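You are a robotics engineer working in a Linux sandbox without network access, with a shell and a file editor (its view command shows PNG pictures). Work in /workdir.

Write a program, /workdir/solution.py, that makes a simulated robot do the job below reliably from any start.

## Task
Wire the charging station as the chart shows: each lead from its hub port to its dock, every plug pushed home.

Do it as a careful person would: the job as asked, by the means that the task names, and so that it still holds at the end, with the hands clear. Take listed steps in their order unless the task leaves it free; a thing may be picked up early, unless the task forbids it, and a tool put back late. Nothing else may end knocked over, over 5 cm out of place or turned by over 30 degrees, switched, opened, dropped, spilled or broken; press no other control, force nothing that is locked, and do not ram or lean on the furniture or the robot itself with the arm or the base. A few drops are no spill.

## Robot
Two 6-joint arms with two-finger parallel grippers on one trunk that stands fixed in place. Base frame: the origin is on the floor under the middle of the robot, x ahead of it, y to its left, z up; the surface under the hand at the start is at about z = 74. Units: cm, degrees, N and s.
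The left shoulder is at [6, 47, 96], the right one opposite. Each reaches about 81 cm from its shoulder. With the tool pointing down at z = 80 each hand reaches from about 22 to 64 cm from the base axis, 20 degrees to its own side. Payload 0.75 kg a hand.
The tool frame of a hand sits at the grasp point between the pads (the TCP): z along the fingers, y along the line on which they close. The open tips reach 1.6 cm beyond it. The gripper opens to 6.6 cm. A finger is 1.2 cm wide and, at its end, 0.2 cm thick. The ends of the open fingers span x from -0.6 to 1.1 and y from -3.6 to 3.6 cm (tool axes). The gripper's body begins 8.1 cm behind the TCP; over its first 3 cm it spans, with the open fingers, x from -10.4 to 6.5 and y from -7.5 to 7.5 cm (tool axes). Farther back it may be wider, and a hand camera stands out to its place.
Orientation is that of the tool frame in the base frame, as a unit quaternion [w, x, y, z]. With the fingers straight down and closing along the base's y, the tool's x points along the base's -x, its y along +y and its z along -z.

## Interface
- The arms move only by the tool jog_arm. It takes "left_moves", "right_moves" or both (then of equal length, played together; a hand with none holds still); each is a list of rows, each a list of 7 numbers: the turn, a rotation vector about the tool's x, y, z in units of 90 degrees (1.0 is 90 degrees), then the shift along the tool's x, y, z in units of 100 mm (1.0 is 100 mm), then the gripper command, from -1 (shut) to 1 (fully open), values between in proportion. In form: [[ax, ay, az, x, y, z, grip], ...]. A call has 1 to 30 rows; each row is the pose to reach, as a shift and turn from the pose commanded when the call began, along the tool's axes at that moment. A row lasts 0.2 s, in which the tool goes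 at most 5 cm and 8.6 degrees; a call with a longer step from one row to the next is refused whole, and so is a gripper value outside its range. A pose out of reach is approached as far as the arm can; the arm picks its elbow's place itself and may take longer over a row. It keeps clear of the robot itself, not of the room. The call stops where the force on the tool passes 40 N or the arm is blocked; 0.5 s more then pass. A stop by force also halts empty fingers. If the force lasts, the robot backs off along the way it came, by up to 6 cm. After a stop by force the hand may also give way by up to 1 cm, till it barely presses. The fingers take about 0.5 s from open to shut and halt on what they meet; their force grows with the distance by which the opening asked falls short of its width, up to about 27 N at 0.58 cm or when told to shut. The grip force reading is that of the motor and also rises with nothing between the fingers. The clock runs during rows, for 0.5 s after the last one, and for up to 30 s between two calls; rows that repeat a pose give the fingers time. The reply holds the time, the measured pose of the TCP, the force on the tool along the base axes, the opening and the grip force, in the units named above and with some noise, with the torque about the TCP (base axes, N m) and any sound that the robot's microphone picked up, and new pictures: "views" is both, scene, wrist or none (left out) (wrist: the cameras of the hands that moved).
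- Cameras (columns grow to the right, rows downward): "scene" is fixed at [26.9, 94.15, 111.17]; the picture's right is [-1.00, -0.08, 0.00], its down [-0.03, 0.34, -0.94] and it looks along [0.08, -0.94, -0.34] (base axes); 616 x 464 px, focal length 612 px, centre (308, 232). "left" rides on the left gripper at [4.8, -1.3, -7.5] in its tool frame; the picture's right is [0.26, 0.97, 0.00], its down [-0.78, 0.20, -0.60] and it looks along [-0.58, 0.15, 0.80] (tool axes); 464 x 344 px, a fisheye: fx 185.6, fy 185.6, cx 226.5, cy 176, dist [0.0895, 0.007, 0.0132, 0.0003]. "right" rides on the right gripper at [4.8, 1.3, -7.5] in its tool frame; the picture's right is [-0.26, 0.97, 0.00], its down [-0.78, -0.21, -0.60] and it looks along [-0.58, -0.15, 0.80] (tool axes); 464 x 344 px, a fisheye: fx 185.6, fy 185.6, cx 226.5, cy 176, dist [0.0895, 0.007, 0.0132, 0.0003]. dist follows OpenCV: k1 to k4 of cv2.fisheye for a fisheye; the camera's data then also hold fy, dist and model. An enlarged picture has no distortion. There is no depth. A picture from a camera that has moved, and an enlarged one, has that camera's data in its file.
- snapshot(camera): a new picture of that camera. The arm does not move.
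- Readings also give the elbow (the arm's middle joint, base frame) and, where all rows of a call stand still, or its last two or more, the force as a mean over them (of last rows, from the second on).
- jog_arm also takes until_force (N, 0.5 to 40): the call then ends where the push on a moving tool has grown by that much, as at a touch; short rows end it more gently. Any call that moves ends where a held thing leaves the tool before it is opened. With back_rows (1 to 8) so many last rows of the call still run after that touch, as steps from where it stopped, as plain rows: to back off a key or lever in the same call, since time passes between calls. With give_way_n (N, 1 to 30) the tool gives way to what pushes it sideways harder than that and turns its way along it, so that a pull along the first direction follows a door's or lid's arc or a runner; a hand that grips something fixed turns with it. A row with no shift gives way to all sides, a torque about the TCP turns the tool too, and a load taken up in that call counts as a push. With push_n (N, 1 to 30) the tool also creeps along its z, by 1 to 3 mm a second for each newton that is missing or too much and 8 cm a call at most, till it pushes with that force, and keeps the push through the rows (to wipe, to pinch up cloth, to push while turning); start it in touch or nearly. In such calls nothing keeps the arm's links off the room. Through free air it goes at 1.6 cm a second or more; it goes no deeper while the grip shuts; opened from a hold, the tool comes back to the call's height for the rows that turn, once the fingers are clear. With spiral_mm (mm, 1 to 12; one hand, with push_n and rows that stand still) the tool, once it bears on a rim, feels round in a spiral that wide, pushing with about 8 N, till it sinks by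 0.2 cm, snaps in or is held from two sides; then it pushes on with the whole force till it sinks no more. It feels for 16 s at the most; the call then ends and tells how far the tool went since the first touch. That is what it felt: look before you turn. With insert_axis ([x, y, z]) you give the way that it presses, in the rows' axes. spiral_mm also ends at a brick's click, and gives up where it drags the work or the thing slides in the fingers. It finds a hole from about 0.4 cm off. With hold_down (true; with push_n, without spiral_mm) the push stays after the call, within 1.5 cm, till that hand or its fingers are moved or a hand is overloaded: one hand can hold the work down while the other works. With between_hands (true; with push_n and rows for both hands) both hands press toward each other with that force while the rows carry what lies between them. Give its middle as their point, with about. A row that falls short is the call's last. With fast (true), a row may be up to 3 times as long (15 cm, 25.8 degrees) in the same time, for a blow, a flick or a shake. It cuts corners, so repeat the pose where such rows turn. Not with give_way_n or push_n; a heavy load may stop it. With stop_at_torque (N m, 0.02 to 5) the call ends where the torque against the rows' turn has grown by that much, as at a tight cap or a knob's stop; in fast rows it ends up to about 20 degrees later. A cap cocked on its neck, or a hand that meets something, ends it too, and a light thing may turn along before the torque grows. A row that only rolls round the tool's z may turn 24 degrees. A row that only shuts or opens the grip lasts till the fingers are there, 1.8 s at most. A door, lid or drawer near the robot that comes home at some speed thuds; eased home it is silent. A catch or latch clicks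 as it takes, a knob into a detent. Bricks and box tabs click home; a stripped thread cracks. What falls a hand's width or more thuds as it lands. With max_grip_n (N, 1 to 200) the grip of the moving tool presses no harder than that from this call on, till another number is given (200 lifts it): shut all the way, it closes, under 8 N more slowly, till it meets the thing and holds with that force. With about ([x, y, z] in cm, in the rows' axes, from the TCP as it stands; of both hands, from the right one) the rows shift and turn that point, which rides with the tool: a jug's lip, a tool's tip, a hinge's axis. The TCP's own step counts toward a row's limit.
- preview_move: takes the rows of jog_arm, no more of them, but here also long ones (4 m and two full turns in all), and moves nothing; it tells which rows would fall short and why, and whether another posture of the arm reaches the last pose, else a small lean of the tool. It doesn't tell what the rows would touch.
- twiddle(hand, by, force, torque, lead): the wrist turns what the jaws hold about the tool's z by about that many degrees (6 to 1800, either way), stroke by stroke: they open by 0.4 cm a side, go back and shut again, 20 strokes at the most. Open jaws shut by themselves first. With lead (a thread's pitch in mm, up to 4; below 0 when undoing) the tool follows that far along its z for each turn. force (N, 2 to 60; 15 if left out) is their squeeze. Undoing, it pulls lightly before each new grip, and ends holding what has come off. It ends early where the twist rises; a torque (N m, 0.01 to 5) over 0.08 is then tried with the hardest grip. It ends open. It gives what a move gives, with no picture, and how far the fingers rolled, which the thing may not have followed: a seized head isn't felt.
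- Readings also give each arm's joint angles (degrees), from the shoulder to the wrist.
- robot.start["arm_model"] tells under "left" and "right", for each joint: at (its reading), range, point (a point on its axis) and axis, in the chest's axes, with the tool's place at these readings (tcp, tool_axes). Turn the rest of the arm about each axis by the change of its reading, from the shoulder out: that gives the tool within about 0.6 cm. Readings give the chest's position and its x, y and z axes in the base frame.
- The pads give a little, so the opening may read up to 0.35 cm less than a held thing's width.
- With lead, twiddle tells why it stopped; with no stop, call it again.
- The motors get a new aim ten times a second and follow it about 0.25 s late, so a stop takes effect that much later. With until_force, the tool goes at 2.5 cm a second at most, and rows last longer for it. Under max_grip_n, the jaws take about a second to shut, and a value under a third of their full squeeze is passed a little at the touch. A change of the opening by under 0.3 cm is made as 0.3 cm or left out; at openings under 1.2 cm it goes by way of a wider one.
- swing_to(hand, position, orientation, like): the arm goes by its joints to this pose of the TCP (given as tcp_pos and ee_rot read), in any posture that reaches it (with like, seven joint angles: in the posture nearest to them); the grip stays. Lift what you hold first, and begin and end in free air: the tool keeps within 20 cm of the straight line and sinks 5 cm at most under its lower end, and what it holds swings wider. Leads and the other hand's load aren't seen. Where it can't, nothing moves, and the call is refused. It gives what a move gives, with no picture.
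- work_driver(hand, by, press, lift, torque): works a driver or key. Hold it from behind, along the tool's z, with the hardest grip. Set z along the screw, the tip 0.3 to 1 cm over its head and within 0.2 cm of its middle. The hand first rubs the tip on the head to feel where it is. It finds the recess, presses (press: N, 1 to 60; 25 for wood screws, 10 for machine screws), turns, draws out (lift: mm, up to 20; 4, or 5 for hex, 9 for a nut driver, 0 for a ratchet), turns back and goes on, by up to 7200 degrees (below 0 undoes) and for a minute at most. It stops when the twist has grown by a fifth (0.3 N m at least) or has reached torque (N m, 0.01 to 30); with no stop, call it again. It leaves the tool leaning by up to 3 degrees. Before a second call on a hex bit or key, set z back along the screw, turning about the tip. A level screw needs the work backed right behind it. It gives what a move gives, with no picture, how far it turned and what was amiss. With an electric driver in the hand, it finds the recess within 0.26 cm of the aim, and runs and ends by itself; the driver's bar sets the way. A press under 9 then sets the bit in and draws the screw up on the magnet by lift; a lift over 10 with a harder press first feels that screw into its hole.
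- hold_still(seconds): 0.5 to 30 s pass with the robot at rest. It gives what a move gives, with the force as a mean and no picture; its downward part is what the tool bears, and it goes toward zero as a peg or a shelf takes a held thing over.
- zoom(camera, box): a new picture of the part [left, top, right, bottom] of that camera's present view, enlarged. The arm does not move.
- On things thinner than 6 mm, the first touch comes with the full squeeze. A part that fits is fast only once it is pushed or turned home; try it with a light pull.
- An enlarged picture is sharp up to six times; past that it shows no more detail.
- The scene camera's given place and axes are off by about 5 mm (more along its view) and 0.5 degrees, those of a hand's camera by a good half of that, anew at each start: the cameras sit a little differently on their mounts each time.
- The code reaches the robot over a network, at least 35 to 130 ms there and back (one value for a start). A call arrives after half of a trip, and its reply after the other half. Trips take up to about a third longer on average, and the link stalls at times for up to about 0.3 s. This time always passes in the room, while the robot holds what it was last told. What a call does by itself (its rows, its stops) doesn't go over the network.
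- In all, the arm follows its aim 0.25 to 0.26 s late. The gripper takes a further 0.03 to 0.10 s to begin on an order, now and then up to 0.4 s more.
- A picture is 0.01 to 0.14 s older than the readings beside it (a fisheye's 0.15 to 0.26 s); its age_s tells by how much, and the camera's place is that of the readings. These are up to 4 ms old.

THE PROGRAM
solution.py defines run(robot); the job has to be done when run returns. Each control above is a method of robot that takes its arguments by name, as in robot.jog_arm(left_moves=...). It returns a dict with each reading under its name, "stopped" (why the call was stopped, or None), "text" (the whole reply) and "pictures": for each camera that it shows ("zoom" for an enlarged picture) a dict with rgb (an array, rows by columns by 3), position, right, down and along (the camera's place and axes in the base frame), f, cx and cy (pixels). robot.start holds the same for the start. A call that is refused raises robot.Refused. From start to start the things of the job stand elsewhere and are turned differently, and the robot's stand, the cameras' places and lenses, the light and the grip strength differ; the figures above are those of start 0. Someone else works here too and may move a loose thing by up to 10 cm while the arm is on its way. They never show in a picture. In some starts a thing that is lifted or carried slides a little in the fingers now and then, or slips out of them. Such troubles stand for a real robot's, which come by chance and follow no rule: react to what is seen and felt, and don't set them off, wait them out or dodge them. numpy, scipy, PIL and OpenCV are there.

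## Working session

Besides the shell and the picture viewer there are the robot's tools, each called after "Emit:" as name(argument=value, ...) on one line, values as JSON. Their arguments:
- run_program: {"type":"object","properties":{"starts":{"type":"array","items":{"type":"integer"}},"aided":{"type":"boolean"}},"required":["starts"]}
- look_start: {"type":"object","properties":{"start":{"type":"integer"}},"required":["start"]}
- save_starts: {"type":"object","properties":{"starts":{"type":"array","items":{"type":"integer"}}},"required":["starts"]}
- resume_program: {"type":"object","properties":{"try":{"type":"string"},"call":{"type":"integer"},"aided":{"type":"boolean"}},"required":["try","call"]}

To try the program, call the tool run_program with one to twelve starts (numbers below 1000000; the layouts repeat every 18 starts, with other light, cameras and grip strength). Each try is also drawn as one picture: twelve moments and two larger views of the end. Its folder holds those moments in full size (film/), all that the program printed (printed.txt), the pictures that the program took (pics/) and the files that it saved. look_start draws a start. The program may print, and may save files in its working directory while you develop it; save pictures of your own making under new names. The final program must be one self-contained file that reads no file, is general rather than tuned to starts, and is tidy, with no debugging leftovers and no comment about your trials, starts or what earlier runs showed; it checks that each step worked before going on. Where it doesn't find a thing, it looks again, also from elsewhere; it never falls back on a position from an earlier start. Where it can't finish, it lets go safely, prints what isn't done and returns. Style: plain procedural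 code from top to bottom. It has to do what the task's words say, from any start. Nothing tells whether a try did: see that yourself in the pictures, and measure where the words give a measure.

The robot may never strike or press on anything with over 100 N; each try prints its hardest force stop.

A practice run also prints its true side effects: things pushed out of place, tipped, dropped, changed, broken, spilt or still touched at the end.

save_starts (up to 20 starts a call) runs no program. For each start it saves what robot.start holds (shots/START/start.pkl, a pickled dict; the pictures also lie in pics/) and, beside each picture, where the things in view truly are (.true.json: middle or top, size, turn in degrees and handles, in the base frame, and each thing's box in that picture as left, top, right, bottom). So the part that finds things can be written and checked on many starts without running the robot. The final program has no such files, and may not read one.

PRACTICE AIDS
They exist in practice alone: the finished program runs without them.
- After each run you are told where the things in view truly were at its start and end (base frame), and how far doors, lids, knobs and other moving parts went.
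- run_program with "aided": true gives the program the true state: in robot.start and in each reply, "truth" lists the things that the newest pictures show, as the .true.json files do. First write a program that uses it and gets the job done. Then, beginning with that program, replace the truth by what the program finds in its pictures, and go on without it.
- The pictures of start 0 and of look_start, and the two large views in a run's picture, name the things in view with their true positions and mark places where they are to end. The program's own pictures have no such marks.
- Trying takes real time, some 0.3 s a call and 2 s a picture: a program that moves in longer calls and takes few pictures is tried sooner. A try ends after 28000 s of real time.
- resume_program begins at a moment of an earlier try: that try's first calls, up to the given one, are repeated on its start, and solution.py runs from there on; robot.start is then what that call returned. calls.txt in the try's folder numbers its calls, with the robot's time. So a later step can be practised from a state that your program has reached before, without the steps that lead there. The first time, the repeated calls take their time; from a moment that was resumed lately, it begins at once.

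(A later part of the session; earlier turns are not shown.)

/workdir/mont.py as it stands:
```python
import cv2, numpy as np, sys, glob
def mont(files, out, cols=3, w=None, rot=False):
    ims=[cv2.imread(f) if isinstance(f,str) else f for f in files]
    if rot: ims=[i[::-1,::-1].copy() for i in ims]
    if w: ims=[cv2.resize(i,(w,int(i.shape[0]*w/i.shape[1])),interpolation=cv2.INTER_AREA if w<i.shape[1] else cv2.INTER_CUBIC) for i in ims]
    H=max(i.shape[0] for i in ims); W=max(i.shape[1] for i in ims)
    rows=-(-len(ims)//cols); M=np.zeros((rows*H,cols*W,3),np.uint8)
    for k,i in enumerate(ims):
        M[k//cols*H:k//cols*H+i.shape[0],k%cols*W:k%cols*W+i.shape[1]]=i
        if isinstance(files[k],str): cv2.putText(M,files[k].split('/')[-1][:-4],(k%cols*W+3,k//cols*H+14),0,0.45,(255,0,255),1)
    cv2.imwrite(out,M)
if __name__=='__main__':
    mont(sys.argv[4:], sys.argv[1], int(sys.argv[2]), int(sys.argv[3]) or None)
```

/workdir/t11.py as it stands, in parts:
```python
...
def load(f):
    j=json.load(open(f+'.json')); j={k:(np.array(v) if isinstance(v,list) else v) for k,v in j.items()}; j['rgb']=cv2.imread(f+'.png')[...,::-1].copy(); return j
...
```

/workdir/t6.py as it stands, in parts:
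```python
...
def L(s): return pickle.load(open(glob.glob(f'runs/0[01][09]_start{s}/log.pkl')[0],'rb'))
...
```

```bash
cd /workdir && cat boxfit0.py dev1.py
```

```text
from plugfit0 import *
def dock_edges(d, kind):
    W, D, z0, z1, zs, o, pw, ph, pr = d
    E = []
    F, T, Lf, Rt = (-1, 0, 0), (0, 0, 1), (0, 1, 0), (0, -1, 0)
    E.append(((0, -W + .3, z0), (0, W - .3, z0), F, 0))
    E.append(((-o, -W - o, z1), (-o, W + o, z1), T, 0))
    E.append(((D + o, -W - o, z1), (D + o, W + o, z1), T, 0))
    E.append(((-o, -W, zs), (-o, W, zs), F, 0))
    for s in (-1, 1):
        E.append(((-o, s * (W + o), z1), (D + o, s * (W + o), z1), T, 0))
        E.append(((-o, s * (W + o), zs), (-o, s * (W + o), z1), F, 0))
        E.append(((.05, s * (W - .03), z0 + .2), (.05, s * (W - .03), zs), F, 0))
    E += port_edges(0, pw, ph) if kind == 'slim' else disc_edges(pr)
    return E
def port_edges(y, pw, ph):
    c = [(0, y - pw, -ph), (0, y + pw, -ph), (0, y + pw, ph), (0, y - pw, ph)]
    return [(c[i], c[(i + 1) % 4], (-1, 0, 0), -1) for i in range(4)]
def disc_edges(pr):
    a = np.arange(13) * np.pi / 6; c = [(0, pr * 1.023 * np.cos(t), pr * 1.023 * np.sin(t)) for t in a]
    return [(c[i], c[i + 1], (-1, 0, 0), -1) for i in range(12)]
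def hub_edges(d, kind=None):
    W, D, z0, z1, zf0, zf1, pitch, pw, ph, Wf = d
    F, T = (-1, 0, 0), (0, 0, 1)
    E = [((0, -W + .5, z0), (0, W - .5, z0), F, 0), ((0, -Wf, zf1), (0, Wf, zf1), F, 0), ((D, -W + .5, z1), (D, W - .5, z1), T, 0)]
    for s in (-1, 1):
        E.append(((0, s * Wf, z0 + .3), (0, s * Wf, zf1), F, 0))
        E.append(((.5, s * W, z1), (D - .5, s * W, z1), T, 0))
    for k in range(4): E += port_edges((1.5 - k) * pitch, pw, ph)
    return E
def pieces(pic, E, p, R, px=14):
    o = (pic['position'] - p) @ R; out = []
    for i, (A, B, n, tag) in enumerate(E):
        A = np.array(A, float); B = np.array(B, float)
        v = o - (A + B) / 2
        if np.dot(v, n) < 0.15 * np.linalg.norm(v): continue
        a, b = project(pic, p + np.array([A, B]) @ R.T); L = np.linalg.norm(a - b)
        m = int(np.clip(round(L / px), 1, 60)); trim = min(0.25, 1.5 / max(L, 1))
        t = np.linspace(trim, 1 - trim, m + 1)
        out += [(i, t[k], t[k + 1]) for k in range(m)]
    return np.array(out)
def ends(E, pc):
    A = np.array([e[0] for e in E], float)[pc[:, 0].astype(int)]; B = np.array([e[1] for e in E], float)[pc[:, 0].astype(int)]
    return A + (B - A) * pc[:, 1:2], A + (B - A) * pc[:, 2:3]
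def search(pic, im, a, b, reach, sigma, pol):
    T = b - a; N = np.stack([-T[:, 1], T[:, 0]], 1); N /= np.linalg.norm(N, axis=1, keepdims=True) + 1e-9
    s = np.arange(-reach - 3, reach + 3.01, 0.5); t = (np.arange(8) + .5) / 8
    Q = a[:, None, None] + T[:, None, None] * t[None, :, None, None] + N[:, None, None] * s[None, None, :, None]
    Q = Q.reshape(-1, len(s), 2).astype(np.float32)
    v = cv2.remap(im, Q[..., 0], Q[..., 1], cv2.INTER_LINEAR, borderMode=cv2.BORDER_REPLICATE).reshape(len(a), 8, len(s), 3).mean(1)
    from scipy.ndimage import gaussian_filter1d
    d = gaussian_filter1d(v, sigma * 2, axis=1, order=1)[:, 5:-5] * 2; s = s[5:-5]
    g = np.where(pol[:, None] == 0, np.linalg.norm(d, axis=2), np.maximum(d.sum(2) * pol[:, None] / 3 ** .5, 0))
    k = np.clip((np.where(pol[:, None] == 0, np.minimum(g, 10), g) * np.exp(-.5 * (s / reach) ** 2) * ((g >= np.roll(g, 1, 1)) & (g >= np.roll(g, -1, 1)))).argmax(1), 1, len(s) - 2); i = np.arange(len(a))
    den = g[i, k - 1] - 2 * g[i, k] + g[i, k + 1]
    off = s[k] + 0.25 * np.clip((g[i, k - 1] - g[i, k + 1]) / np.minimum(den, -1e-6), -1, 1)
    M = (a + b) / 2 + N * off[:, None]; H, W = im.shape[:2]
    ok = (M.min(1) > 3) & (M[:, 0] < W - 4) & (M[:, 1] < H - 4)
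    return M, N, g[i, k] * ok
def draw(pic, E, p, R, M=None, good=None):
    im = pic['rgb'][..., ::-1].copy()
    for A, B, n, tag in E:
        a, b = project(pic, p + np.array([A, B], float) @ R.T)
        cv2.line(im, tuple((a * 16).round().astype(int)), tuple((b * 16).round().astype(int)), (0, 255, 0), 1, cv2.LINE_AA, 4)
    if M is not None:
        for m, g in zip(M, good): cv2.circle(im, tuple(m.round().astype(int)), 2, (255, 0, 0) if g else (0, 0, 255), -1)
    return im
def fit_box(pic, E, p0, R0, reaches=(24, 12, 6, 3, 2), w=(15, 15, 15, .3, .3, .3)):
    im = pic['rgb'].astype(np.float32); x = np.zeros(6)
    pose = lambda x: (p0 + x[3:], Rot.from_rotvec(x[:3]).as_matrix() @ R0)
    for reach in reaches:
        p, R = pose(x); pc = pieces(pic, E, p, R); A, B = ends(E, pc); pol = np.array([e[3] for e in E])[pc[:, 0].astype(int)]
        M, N, g = search(pic, im, project(pic, p + A @ R.T), project(pic, p + B @ R.T), reach, .8 if reach < 5 else 1.2, pol)
        if 'hid' in pic: g = g * (pic['hid'][M[:, 1].astype(int).clip(0, 463), M[:, 0].astype(int).clip(0, 463)] == 0)
        wt = np.clip((g - .5) / 2, 0, 1) * np.where(pol != 0, 1.5, 1)
        def res(x):
            p, R = pose(x); return np.r_[((project(pic, p + (A + B) / 2 @ R.T) - M) * N).sum(1) * wt, x * w]
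        x = least_squares(res, x, loss='cauchy', f_scale=reach / 5).x
    r = res(x)[:-6]; p, R = pose(x)
    return p, R, dict(M=M, N=N, pc=pc, wt=wt, good=(np.abs(r) < .8 * wt) & (wt > .3), r=r, score=np.average((np.abs(r) < 1. * wt) * np.minimum(wt, 1), weights=1 + 3 * np.abs(pol)))
def edge_maps(pic, sigma):
    im = cv2.GaussianBlur(pic['rgb'].astype(np.float32), (0, 0), 1.2)
    gx = cv2.Sobel(im, -1, 1, 0) / 8; gy = cv2.Sobel(im, -1, 0, 1) / 8
    xx = (gx * gx).sum(2); yy = (gy * gy).sum(2); xy = (gx * gy).sum(2)
    mag = np.sqrt(xx + yy); ang = .5 * np.arctan2(2 * xy, xx - yy)
    st = np.clip((mag - .7) / 2.0, 0, 1) * (1 - pic.get('hid', 0)); maps = []
    k = cv2.getStructuringElement(cv2.MORPH_ELLIPSE, (int(sigma) * 2 + 1,) * 2)
    for b in range(12):
        m = st * np.clip(np.cos(2 * (ang - b * np.pi / 12)) * 4 - 3, 0, 1)
        maps.append(cv2.GaussianBlur(cv2.dilate(cv2.GaussianBlur(m, (0, 0), 1.2), k), (0, 0), sigma / 2))
    return np.array(maps)
def locate_box(pic, E, p0, R0, radius=3.0, yaws=(-10, -5, 0, 5, 10), top=8):
    maps = edge_maps(pic, 3); H, W = maps.shape[1:]
    g = np.arange(-radius, radius + .01, .25); G = np.stack(np.meshgrid(g, g, [-.7, 0, .7]), -1).reshape(-1, 3)
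    C = []
    for yaw in yaws:
        R = Rot.from_euler('z', yaw, degrees=True).as_matrix() @ R0
        pc = pieces(pic, E, p0, R); A, B = ends(E, pc)
        T = project(pic, p0 + B @ R.T) - project(pic, p0 + A @ R.T)
        b = np.round((np.arctan2(T[:, 1], T[:, 0]) + np.pi / 2) / (np.pi / 12)).astype(int) % 12
        uv = np.round(project(pic, p0 + G[:, None] + ((A + B) / 2 @ R.T)[None])).astype(int)
        ok = (uv.min(2) >= 0) & (uv[..., 0] < W) & (uv[..., 1] < H)
        sc = np.average(maps[b[None], uv[..., 1].clip(0, H - 1), uv[..., 0].clip(0, W - 1)] * ok, axis=1, weights=1 + 3 * np.abs(np.array([e[3] for e in E])[pc[:, 0].astype(int)]))
        C += [(sc[i], p0 + G[i], R) for i in np.argsort(-sc)[:40]]
    C.sort(key=lambda c: -c[0]); seeds = []
    for c in C:
        if all(np.linalg.norm(c[1] - s[1]) > .6 or not np.allclose(c[2], s[2]) for s in seeds): seeds.append(c)
    fits = [fit_box(pic, E, p, R, (12, 8, 5, 3, 2)) for _, p, R in seeds[:top]]
    return max(fits, key=lambda f: f[2]['score'])
def HUB():
    E = hub_edges([8.94, 6.495, -2.231, 1.571, 0, 1.624, 4.0, .663, .289, 8.80])
    return [(np.array(A) + [0 if t else .092, 0, 0], np.array(B) + [0 if t else .092, 0, 0], n, t) for A, B, n, t in E]
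def DOCK(kind):
    E = dock_edges([4.5, 6.569, -2.498, 1.759, .911, 0, .48, .181, .325], kind)
    E[0] = ((.08,) + E[0][0][1:], (.08,) + E[0][1][1:]) + E[0][2:]
    return [(np.array(A) + [0 if t else .07, 0, 0], np.array(B) + [0 if t else .07, 0, 0], n, t) for A, B, n, t in E]
FINGER = np.array([(.5, 0, 1.6), (-.5, 0, 1.6), (.5, .25, 1.6), (-.5, .25, 1.6), (-3, .7, -5.5), (-3, 3, -5.5), (2.3, .55, -3.9), (2.1, 2.7, -3.7), (2.8, .75, -5.5), (2.8, 3, -5.5), (2.4, .75, -6.6), (2.4, 3, -6.6)])
def hidden(pic, p, R, gap, grow=3):
    m = np.zeros(pic['rgb'].shape[:2], np.uint8)
    for s in (-1, 1):
        uv = project(pic, p + ((FINGER + [0, gap / 2, 0]) * [1, s, 1] + [.15, .16, -.08]) @ R.T)
        cv2.fillConvexPoly(m, cv2.convexHull(uv.clip(-5000, 5000).astype(np.int32)), 1)
    pic['fing'] = cv2.dilate(m, np.ones((5, 5), np.uint8)); im = balanced(pic)
    for c in HUES: m |= cv2.morphologyEx((colour_mask(im, c) & (im.max(2) - im.min(2) > 45)).astype(np.uint8), cv2.MORPH_OPEN, np.ones((3, 3), np.uint8))
    return cv2.dilate(m, np.ones((2 * grow + 1,) * 2, np.uint8))

LOG = []
def note(*a): print(*a)
def rv(R): return Rot.from_matrix(R).as_rotvec(degrees=True)
def zoom(arm, P, size):
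    side = arm.side; R = arm.rot(); sg = 1 if side == 'left' else -1
    Rc = R @ np.array([[.26 * sg, .97, 0], [-.78, .205 * sg, -.6], [-.58, .15 * sg, .8]]).T
    pic = dict(CAM[side]); pic.update(position=arm.pos() + R @ [4.8, -1.3 * sg, -7.5], right=Rc[:, 0], down=Rc[:, 1], along=Rc[:, 2])
    u, v = project(pic, P)
    u = np.clip(u, size / 2, 464 - size / 2); v = np.clip(v, size / 2, 344 - size / 2)
    z = arm.robot.zoom(camera=side, box=[float(u - size / 2), float(v - size / 2), float(u + size / 2), float(v + size / 2)])
    return z['pictures']['zoom']
def grip_frame(pitch, back=1.5, down=.45):
    # plug pose in tool frame
    Rt = tool_R(0, pitch); low = down - .5 * np.sin(np.radians(pitch))
    return Rt.T @ np.array([back, 0, low]) + [0, 0, 1.6], Rt.T
def tool_for(pp, Rp, grip):
    R = Rp @ grip[1].T; return pp - R @ grip[0], R
def servo(arm, p, R, **kw):
    Rc = R @ arm.rot().T @ arm.R
    return arm.go(arm.p + p - arm.pos(), Rc, views='none', **kw)
def grasp(arm, col, kind, p, yaw, pitch):
    Rp = Rot.from_euler('z', yaw, degrees=True).as_matrix(); g = grip_frame(pitch)
    gap = (DIMS[kind][1] + 1.6) / 3.3 - 1
    t, R = tool_for(p, Rp, g); swing(arm, t + [0, 0, 9], R, gap, views='none'); arm.go(t + [0, 0, 5], R, views='none')
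    pic = zoom(arm, p - Rp[:, 0] * 1.4, 110); p, Rp = init_plug(pic, col, kind, yaw)
    p, Rp, n = fit_plug(pic, col, kind, p, Rp); note('plug', p.round(2), eul(Rp), n)
    t, R = tool_for(p, Rp, g); servo(arm, t + Rp[:, 2] * 1.6, R); arm.show()
    pic = zoom(arm, p - Rp[:, 0] * 1.6, 100)
    p, Rp, n = fit_plug(pic, col, kind, p, Rp); note('plug', p.round(2), eul(Rp), n)
    t, R = tool_for(p, Rp, g); servo(arm, t, R, step=.8); arm.show()
    arm.go(g=-1, views='none', hold=3); arm.show('shut')
    arm.go(arm.p + [0, 0, 8], views='none'); arm.show('up')
    if arm.last[arm.side + '_gripper_force'] < 10 or arm.last[arm.side + '_finger_gap'] < .5:
        arm.go(g=1, views='none', hold=3); return grasp(arm, col, kind, p, eul(Rp)[0], pitch)
    return held(arm, col, kind, g)
def held(arm, col, kind, g, vis=None):
    p = arm.pos() + arm.rot() @ g[0]; R = arm.rot() @ g[1]
    pic = zoom(arm, p - R[:, 0] * 1.6, 100)
    p, R, n = fit_plug(pic, col, kind, p, R, vis=vis); g = arm.rot().T @ (p - arm.pos()), arm.rot().T @ R
    note('held', g[0].round(2), eul(DOWN @ g[1]), n)
    return g
def look_box(arm, E, p, R, size, radius, tag, at=None):
    pic = zoom(arm, p if at is None else at, size); pic['hid'] = hidden(pic, arm.pos(), arm.rot(), arm.last[arm.side + '_finger_gap'])
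    p, R, f = locate_box(pic, E, p, R, radius) if radius else fit_box(pic, E, p, R, (8, 5, 3, 2))
    cv2.imwrite(f'box_{tag}.png', draw(pic, E, p, R, f['M'], f['good'])); note('box', p.round(2), eul(R), round(f['score'], 2))
    LOG.append((tag, pic, arm.last, p, R))
    return p, R
def rel(arm, g, port, Rb):
    p = arm.pos() + arm.rot() @ g[0]; return (Rb.T @ (p - port)).round(2), eul(Rb.T @ arm.rot() @ g[1])
def setup(robot):
    global CAM
    s = pickle.load(open('/workdir/shots/0/start.pkl', 'rb')) if False else None
    CAM = {k: dict(model='fisheye', f=185.6, cx=226.5, cy=176, dist=[0.0895, 0.007, 0.0132, 0.0003]) for k in ('left', 'right')}
PORT = dict(wide=(.663, .289), slim=(.48, .181), barrel=(.325, .325))
def find_port(pic, p, R, kind, radius=1.8, ppc=30):
    n = int((radius + 1.2) * ppc); s = np.arange(-n, n + 1) / ppc; Y, Z = np.meshgrid(s, s)
    uv = project(pic, p + Y[..., None] * R[:, 1] + Z[..., None] * R[:, 2]).astype(np.float32)
    im = cv2.remap(cv2.GaussianBlur(pic['rgb'].astype(np.float32), (0, 0), .7), uv[..., 0], uv[..., 1], cv2.INTER_LINEAR)
    ok = 1 - cv2.remap(pic['hid'], uv[..., 0], uv[..., 1], cv2.INTER_NEAREST, borderValue=1).astype(np.float32)
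    m = int(1.1 * ppc); y = Y[n - m:n + m + 1, n - m:n + m + 1]; z = y.T; w, h = PORT[kind]
    d = np.hypot(y, z) - w if kind == 'barrel' else np.maximum(np.abs(y) - w, np.abs(z) - h)
    def stats(k):
        k = k.astype(np.float32); k /= k.sum(); c = cv2.filter2D(ok, -1, k) + 1e-6
        mu = cv2.filter2D(im * ok[..., None], -1, k) / c[..., None]
        var = cv2.filter2D((im * im).sum(2) * ok, -1, k) / c - (mu * mu).sum(2)
        return mu, np.maximum(var, 0), c
    a, va, ca = stats(d < -.03); b, vb, cb = stats((d > .06) & (d < .3))
    sc = np.linalg.norm(a - b, axis=2) / np.sqrt(vb + .3 * va + 9) * (ca > .7) * (cb > .6) * (np.hypot(Y, Z) < radius)
    i = np.unravel_index(sc.argmax(), sc.shape)
    return p + Y[i] * R[:, 1] + Z[i] * R[:, 2], sc[i]
def low_look(arm, E, p, R, off, kind, tag):
    pic = zoom(arm, p + R @ off + [0, 0, .3], 110); pic['hid'] = hidden(pic, arm.pos(), arm.rot(), arm.last[arm.side + '_finger_gap'])
    q, sc = find_port(pic, p + R @ off, R, kind)
    E = [(np.array(A) - off, np.array(B) - off, n, t) for A, B, n, t in E]
    q, R, f = fit_box(pic, E, q, R, (8, 5, 3, 2), w=(40, 40, 40, 2, 2, 2))
    cv2.imwrite(f'box_{tag}.png', draw(pic, E, q, R, f['M'], f['good'])); note('port', q.round(2), eul(R), round(f['score'], 2), round(sc, 1))
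    LOG.append((tag, pic, arm.last, q, R))
    return q - R @ off, R
K = np.array([1.47, 4.6, 3.8, 1.17, 5, .15]); WID = np.array([.15, .78, .28, .22, .15, .15])
def fine(arm, p, R, f=None, hold=0):
    qm = ik(arm.side, arm.pos(), arm.rot()); qc = ik(arm.side, arm.p, arm.R); q = ik(arm.side, p, R)
    if not hasattr(arm, 'c'): arm.c = np.array([.05, .68, -.05, .55, .3, -.15])
    s = np.clip((q - qm) / .06, -1, 1); edge = -(arm.c - np.sign(s) * WID)
    new = np.where(np.abs(s) < 1, qc, q + edge)
    if f is not None:
        J = jac(arm.side, qm); new = q - arm.c + np.sign(np.linalg.solve(J, np.r_[f, 0, 0, 0])) * WID + J[:3].T @ f * .573 / K
    pc, Rc = fk(arm.side, new); arm.go(pc, Rc, views='none', hold=hold)
    if f is None:
        q2 = ik(arm.side, arm.pos(), arm.rot()); o = q2 - new; mv = q2 - qm
        arm.c = np.where(np.abs(mv) > .15, .4 * arm.c + .6 * (o + np.sign(mv) * WID), np.clip(arm.c, o - WID, o + WID))
```

View /workdir/start0/pics/000_scene.png

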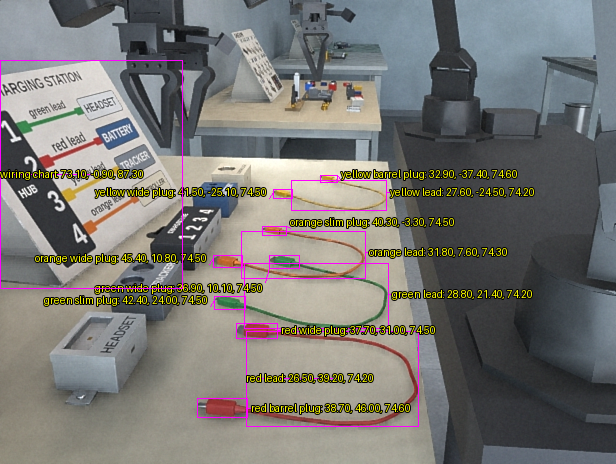

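```bash
cd /workdir && cat t6.py t11.py e12.py e8.py mk1.sh; ls runs; ls runs/009_start0 runs/009_start0/pics; cat shots/0/pics/*scene*.true.json | head -c 2500; ls shots/0 shots/0/pics
```

```text
from boxfit0 import *
from mont import mont
import glob
def L(s): return pickle.load(open(glob.glob(f'runs/0[01][09]_start{s}/log.pkl')[0],'rb'))
def ortho(pics, x0=15, x1=85, y0=-60, y1=60, z=74, s=6):
    X, Y = np.meshgrid(np.arange(x1, x0, -1/s), np.arange(y1, y0, -1/s), indexing='ij')
    P = np.stack([X, Y, np.full_like(X, z)], -1); out = np.zeros(X.shape+(3,), np.uint8); best = np.full(X.shape, 1e9)
    for pic in pics:
        uv = project(pic, P).astype(np.float32); H, W = pic['rgb'].shape[:2]
        d = np.linalg.norm(P - pic['position'], axis=-1)
        ok = (uv.min(-1) > 0) & (uv[..., 0] < W) & (uv[..., 1] < H) & (d < best)
        out[ok] = cv2.remap(pic['rgb'], uv[..., 0], uv[..., 1], cv2.INTER_LINEAR)[ok]; best[ok] = d[ok]
    return out[..., ::-1].copy()
if __name__ == '__main__':
    ims = []
    for s in range(18):
        l = L(s); im = ortho([l['leads']['pictures'][k] for k in ('left', 'right')], s=4.5); cv2.putText(im, str(s), (5, 20), 0, .7, (255, 0, 255), 2); ims.append(im)
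    mont(ims[:9], 'v/o1.png', 3); mont(ims[9:], 'v/o2.png', 3)
from boxfit0 import *
from kin0 import *
import json
exec(open('dev1.py').read()); exec(open('st16.py').read())
def load(f):
    j=json.load(open(f+'.json')); j={k:(np.array(v) if isinstance(v,list) else v) for k,v in j.items()}; j['rgb']=cv2.imread(f+'.png')[...,::-1].copy(); return j
if __name__=='__main__':
  print(open('runs/016_start0/pics/054_zoom.json').read())
def run(robot):
    setup(robot); L = Arm(robot, 'left'); L.p, L.R, L.g, L.c = ST['p'], ST['R'], -1, ST['c']; g = ST['g']; hub = ST['hub']; Rb = ST['Rb']; off = np.array([0, 6. - .47, .05])
    def show(f):
        r = rel(L, g, hub + Rb @ off, Rb); x = [s[:150] for s in L.last['text'].split('chest axes')[1].split('\n')[1:] if 'so far' not in s]
        print('   ', f, L.last['t'], r[0], r[1], L.last['left_contact_force'], x); return r[0]
    def to(d, y=0, z=0, f=None, hold=0):
        t, R = tool_for(hub + Rb @ (off + [-d, y, z]), Rb, g); fine(L, t, R, None if f is None else np.array([1., 0, 0]) * f, hold)
        return rel(L, g, hub + Rb @ off, Rb)[0]
    def sweep(y0, z0, f, ay, az, rows=30):
        P = [(ay * np.sin(k * np.pi / 3 + .5), az * (1 - 2 * k / (rows - 1))) for k in range(rows)]
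        out = []; qp = ik('left', L.pos(), L.rot()); s = np.zeros(6); J = jac('left', qp)
        for y, z in P:
            t, R = tool_for(hub + Rb @ (off + [-.95, y0 + y, z0 + z]), Rb, g); q = ik('left', t, R)
            s = np.where(np.abs(q - qp) > .01, np.sign(q - qp), s); qp = q
            p, R = fk('left', q - L.c + s * WID + J[:3].T @ [f, 0, 0] * .573 / K)
            out.append(list(rv(L.R.T @ R) / 90) + list(L.R.T @ (p - L.p) / 10) + [-1])
        L.last = robot.jog_arm(left_moves=out, views='none'); L.p, L.R = p, R
    for mode in ('spiral', 'sweep'):
      for y, z in ((.3, 0), (0, .3), (-.25, -.2), (.2, -.3), (-.3, .2)):
        to(2.6, y - .3, z + .3)
        for d in (2.0, 1.6, 1.35, 1.15, 1.05): to(d, y, z)
        to(1, y, z, f=4); show((mode, y, z))
        if mode == 'spiral':
            L.go(hold=2, views='none', push_n=8, spiral_mm=5, insert_axis=list(L.R.T @ [1, 0, 0])); L.p, L.R = L.pos(), L.rot()
        else: sweep(y, z, 4, .5, .45)
        r = show('->')
        if r[0] > -.9:
            for f in (0, -3, -6, -9, -12, -15, -18):
                r = to(-r[0] + .1, r[1], r[2], f=f)
                if r[0] < -1.05: break
def run(robot):
    setup(robot); L = Arm(robot, 'left'); L.p, L.R, L.g = ST['p'], ST['R'], -1; g = ST['g']
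    off = np.array([0, 6., 0]); Rb = Rot.from_euler('ZYX', [4.2, 0, -2.6], degrees=True).as_matrix(); hub = np.array([49.75, 12.54, 75.9]) - Rb @ off
    def to(d, y=0, z=0, f=None):
        t, R = tool_for(hub + Rb @ (off + [-d, y, z]), Rb, g); fine(L, t, R, None if f is None else Rb[:, 0] * f)
        r = rel(L, g, hub + Rb @ off, Rb); print(d, f, 'rel', *r, L.last['left_contact_force'], L.last['left_moment'], L.last['left_finger_gap'], L.last['text'].split('chest axes')[1].split('\n')[1:]); return r[0]
    for k, d in enumerate((3.4, 2.8)):
        to(d, -.4); hub, Rb = low_look(L, HUB(), hub, Rb, off, 'wide', f'c{k}')
    for d in (2.2, 1.8, 1.5, 1.3, 1.15): to(d)
    print(repr(dict(p=L.p, R=L.R, g=g, hub=hub, Rb=Rb, c=L.c)).replace('\n', '').replace(' ', ''))
    for d in (.9, .7, .5): r = to(d)
    for f in (3, 6, 9, 12, 15, 20, 25, 30, 0): r = to(-r[0] - .1, f=f)
    zoom(L, hub + Rb @ off, 110); robot.snapshot(camera='scene')
(cat lib0.py; tail -n +2 plugfit0.py; tail -n +2 kin0.py; tail -n +2 boxfit0.py; cat dev1.py $1) > solution.py
002_start0
003_start0
004_start0
005_start0
006_start0
007_start0
008_start0
009_start0
009_start1
009_start2
009_start3
009_start4
009_start5
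010_start10
010_start11
010_start12
010_start13
010_start14
010_start15
010_start16
010_start17
010_start6
010_start7
010_start8
010_start9
011_start0
011_start4
012_start0
013_start0
014_start0
015_start0
016_start0
017_start0
018_start0
019_start10
020_start0
runs/009_start0:
calls.txt
film
film.png
log.pkl
pics
printed.txt
solution.py

runs/009_start0/pics:
000_left.json
000_left.png
000_right.json
000_right.png
000_scene.json
000_scene.png
001_left.json
001_left.png
001_right.json
001_right.png
002_zoom.json
002_zoom.png
003_zoom.json
003_zoom.png
004_left.json
004_left.png
004_right.json
004_right.png
005_zoom.json
005_zoom.png
006_zoom.json
006_zoom.png
009_zoom.json
009_zoom.png
010_zoom.json
010_zoom.png
012_zoom.json
012_zoom.png
013_zoom.json
013_zoom.png
015_left.json
015_left.png
017_zoom.json
017_zoom.png
{"time_s": 0.0, "things": [{"name": "green lead", "centre": [28.8, 21.4, 74.2], "corners": [[22.5, 17.2, 74.2], [34.9, 10.9, 74.5], [40.5, 24.8, 74.5], [26.3, 28.3, 74.2]], "top_z": 74.5, "box": [244, 263, 388, 328]}, {"name": "green wide plug", "centre": [36.9, 10.1, 74.5], "size": [1.7, 1.0, 4.7], "yaw": -112.0, "tilt": 90, "foot_top_z": [74.0, 75.0], "box": [269, 255, 299, 268]}, {"name": "green slim plug", "centre": [42.4, 24.0, 74.5], "size": [1.3, 0.9, 4.4], "yaw": -112.0, "tilt": 90, "foot_top_z": [74.0, 74.9], "box": [214, 296, 245, 309]}, {"name": "red lead", "centre": [26.5, 39.2, 74.2], "corners": [[21.3, 34.2, 74.2], [35.5, 31.2, 74.5], [36.5, 46.1, 74.6], [22.4, 45.2, 74.2]], "top_z": 74.6, "box": [246, 331, 418, 426]}, {"name": "red wide plug", "centre": [37.7, 31.0, 74.5], "size": [1.7, 1.0, 4.7], "yaw": -94.0, "tilt": 90, "foot_top_z": [74.0, 75.0], "box": [236, 323, 277, 338]}, {"name": "red barrel plug", "centre": [38.7, 46.0, 74.6], "size":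 [1.2, 1.2, 4.8], "yaw": -94.0, "tilt": 90, "foot_top_z": [74.0, 75.2], "box": [197, 398, 247, 417]}, {"name": "yellow lead", "centre": [27.6, -24.5, 74.2], "corners": [[20.8, -26.2, 74.2], [31.1, -36.1, 74.6], [39.7, -23.9, 74.5], [26.2, -17.2, 74.2]], "top_z": 74.6, "box": [291, 180, 386, 210]}, {"name": "yellow wide plug", "centre": [41.5, -25.1, 74.5], "size": [1.7, 1.0, 4.7], "yaw": -125.0, "tilt": 90, "foot_top_z": [74.0, 75.0], "box": [273, 189, 292, 198]}, {"name": "yellow barrel plug", "centre": [32.9, -37.4, 74.6], "size": [1.2, 1.2, 4.8], "yaw": -125.0, "tilt": 90, "foot_top_z": [74.0, 75.2], "box": [320, 175, 337, 182]}, {"name": "orange lead", "centre": [31.8, 7.6, 74.3], "corners": [[25.9, 3.8, 74.2], [38.3, -2.7, 74.5], [43.4, 11.5, 74.5], [28.6, 14.2, 74.6]], "top_z": 74.6, "box": [241, 231, 365, 278]}, {"name": "orange wide plug", "centre": [45.4, 10.8, 74.5], "size": [1.7, 1.0, 4.7], "yaw": -110.0, "tilt": 90, "foot_top_z": [74.0, 75.0], "box": [213, 255, 242, 267]}, {"name": "orange slim plug", "centre": [40.3, -3.3, 74.5], "size": [1.3, 0.9, 4.4], "yaw": -110.0, "tilt": 90, "foot_top_z": [74.0, 74.9], "box": [262, 226, 286, 235]}, {"name": "wiring chart", "centre": [73.1, -0.9, 87.3], "size": [42.0, 19.3, 26.5], "yaw": -96.0, "tilt": 0, "foot_top_z": [74.0, 100.5], "box": [0, 60, 182, 288]}]}shots/0:
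pics
start.pkl

shots/0/pics:
000_left.json
000_left.png
000_left.true.json
000_right.json
000_right.png
000_right.true.json
000_scene.json
000_scene.png
000_scene.true.json
```

```bash
cd /workdir && python3 t6.py && python3 -c "
from t6 import *
for s in (0,3):
    l=L(s); print(l.keys())
ims=[]
for s in (0,3,10):
    l=L(s)
    for k in range(3):
        for side in ('left','right'):
            z=l[('rowz',k,side)]; z=z['pictures']['zoom'] if 'pictures' in z else z
            ims.append(z['rgb'][...,::-1].copy())
mont(ims,'v/a.png',6,320)
"
```

```text
dict_keys(['leads', ('fing', 'left'), ('fing', 'right'), ('row', 0), ('rowz', 0, 'left'), ('rowz', 0, 'right'), ('row', 1), ('rowz', 1, 'left'), ('rowz', 1, 'right'), ('row', 2), ('rowz', 2, 'left'), ('rowz', 2, 'right'), 'chart', 'chartz'])
dict_keys(['leads', ('fing', 'left'), ('fing', 'right'), ('row', 0), ('rowz', 0, 'left'), ('rowz', 0, 'right'), ('row', 1), ('rowz', 1, 'left'), ('rowz', 1, 'right'), ('row', 2), ('rowz', 2, 'left'), ('rowz', 2, 'right'), 'chart', 'chartz'])
```

View /workdir/v/o1.png

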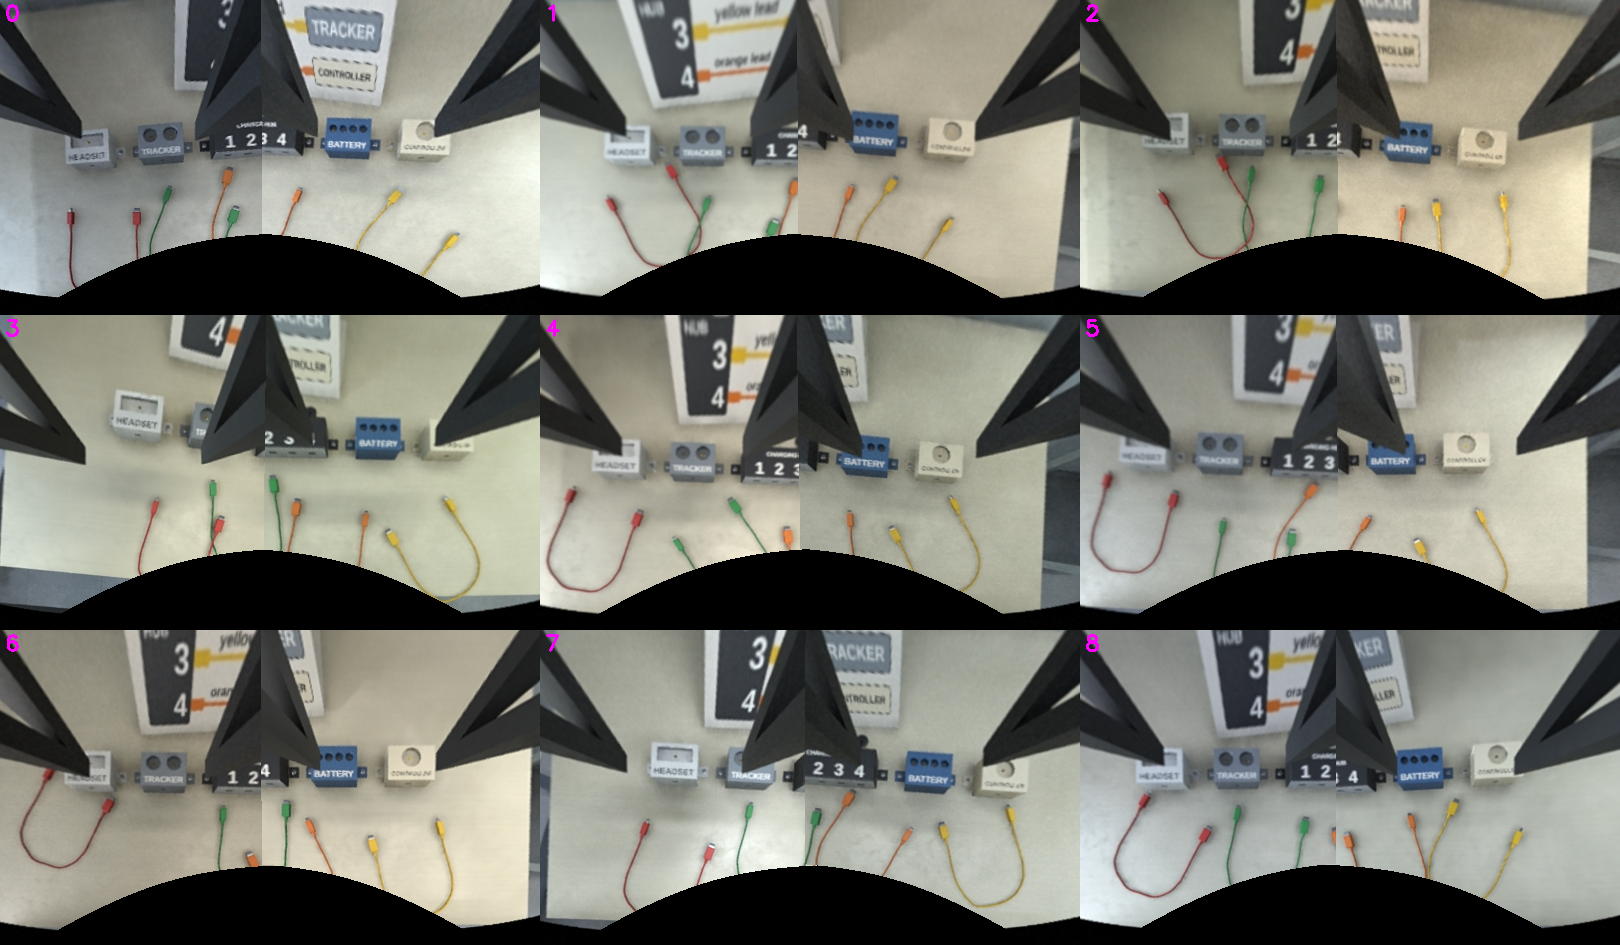

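View /workdir/v/a.png

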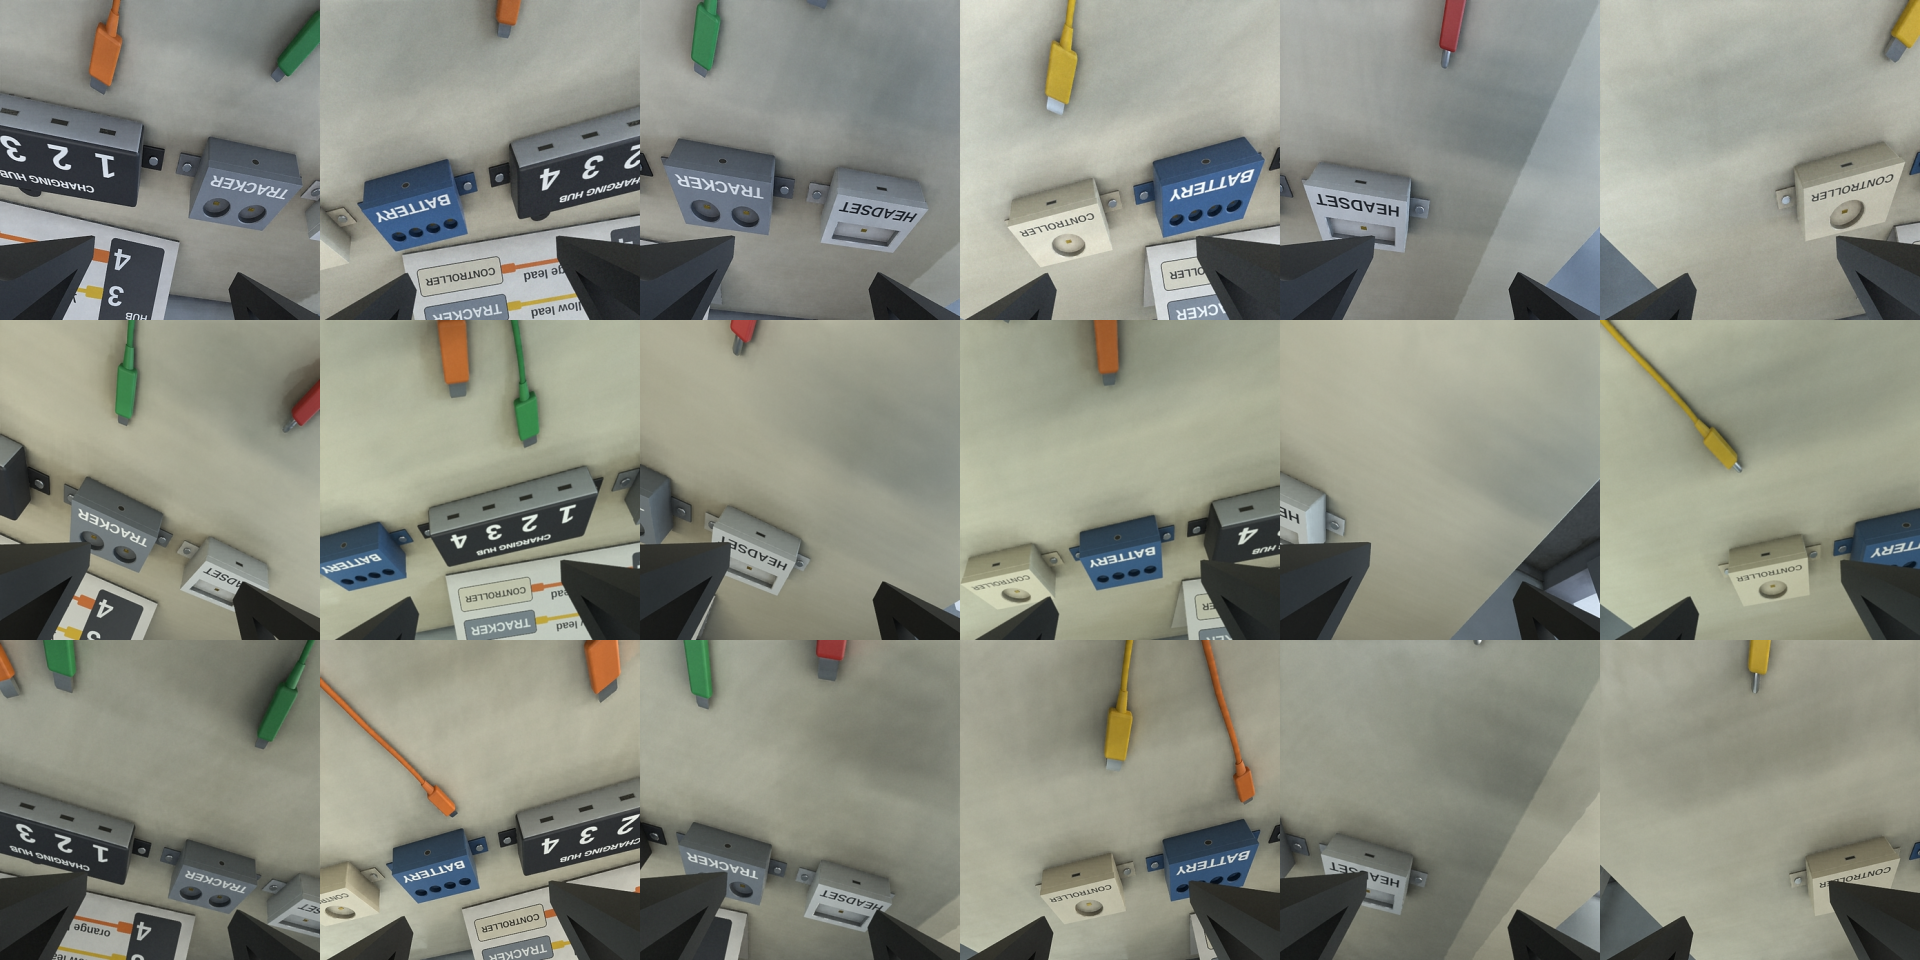

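```bash
cd /workdir && python3 -c "
from t6 import *
import json
s=pickle.load(open('shots/0/start.pkl','rb')); print([k for k in s]); print(s['arm_model']['left']); print({k:v for k,v in s['pictures']['left'].items() if k!='rgb'})
print([ (pickle.load(open(f'shots/{i}/start.pkl','rb'))['chest position'], min(t['foot_top_z'][0] for t in json.load(open(f'shots/{i}/pics/000_scene.true.json'))['things'] if 'foot_top_z' in t)) for i in range(0,18,3)])
ims=[]
for s in (0,7):
    l=L(s)
    for k in [('fing','left'),('fing','right'),'chart','chartz']:
        z=l[k]; z=z['pictures'] if 'pictures' in z else {'a':z}; z=list(z.values())[0]
        print(k, z['rgb'].shape, z['f'])
        im=np.zeros((464,464,3),np.uint8); r=z['rgb']; im[:r.shape[0],:r.shape[1]]=r[...,::-1]; ims.append(im)
mont(ims,'v/a.png',4,464)
"
```

```text
['stopped', 'text', 't', 'left_tcp_pos', 'left_ee_rot', 'left_contact_force', 'left_moment', 'left_finger_gap', 'left_gripper_force', 'left_joint angles', 'left_elbow', 'right_tcp_pos', 'right_ee_rot', 'right_contact_force', 'right_moment', 'right_finger_gap', 'right_gripper_force', 'right_joint angles', 'right_elbow', 'chest position', 'chest axes', 'pictures', 'arm_model']
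{'at': [19.64, 12.66, 0.0, 87.32, -0.14, 80.94, 19.47], 'range': [[-175.0, 175.0], [-104.0, 70.0], [0.0, 0.0], [2.0, 178.0], [-175.0, 175.0], [-105.0, 126.0], [-175.0, 175.0]], 'point': [[6.0, 47.0, -4.81], [6.0, 47.0, 0.0], [6.0, 47.0, 0.0], [17.67, 42.84, 27.96], [36.22, 36.22, 24.5], [45.49, 32.91, 22.76], [45.34, 32.99, 12.29]], 'axis': [[0.0, 0.0, -1.0], [0.3361, 0.9418, 0.0], [0.0, 0.0, 0.0], [0.3361, 0.9418, 0.0], [-0.9276, 0.331, 0.1734], [0.3365, 0.9417, 0.0024], [0.0144, -0.0077, 0.9999]], 'slides': [False, False, False, False, False, False, False], 'tcp': [45.21, 33.06, 2.79], 'tool_axes': [[-0.9999, 0.0025, 0.0136], [0.0026, 1.0, 0.0076], [-0.0136, 0.0077, -0.9999]]}
{'position': array([ 40.46,  31.76, 106.37]), 'right': array([-0.2529,  0.9674,  0.0107]), 'down': array([0.7842, 0.1984, 0.5879]), 'along': array([ 0.5667,  0.1571, -0.8088]), 'f': 185.6, 'cx': 226.5, 'cy': 176.0, 'fy': 185.6, 'dist': array([0.0895, 0.007 , 0.0132, 0.0003]), 'model': 'fisheye', 'age_s': 0.255}
[([-0.01, 0.0, 96.01], 74.0), ([-0.01, -0.01, 96.01], 74.0), ([-0.02, -0.0, 96.0], 74.0), ([0.01, 0.01, 96.01], 74.0), ([0.0, -0.0, 96.01], 74.0), ([-0.01, -0.0, 95.98], 74.0)]
('fing', 'left') (464, 464, 3) 471.5
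('fing', 'right') (464, 464, 3) 471.5
chart (344, 464, 3) 185.6
chartz (464, 464, 3) 249.1
('fing', 'left') (464, 464, 3) 471.5
('fing', 'right') (464, 464, 3) 471.5
chart (344, 464, 3) 185.6
chartz (464, 464, 3) 249.1
```

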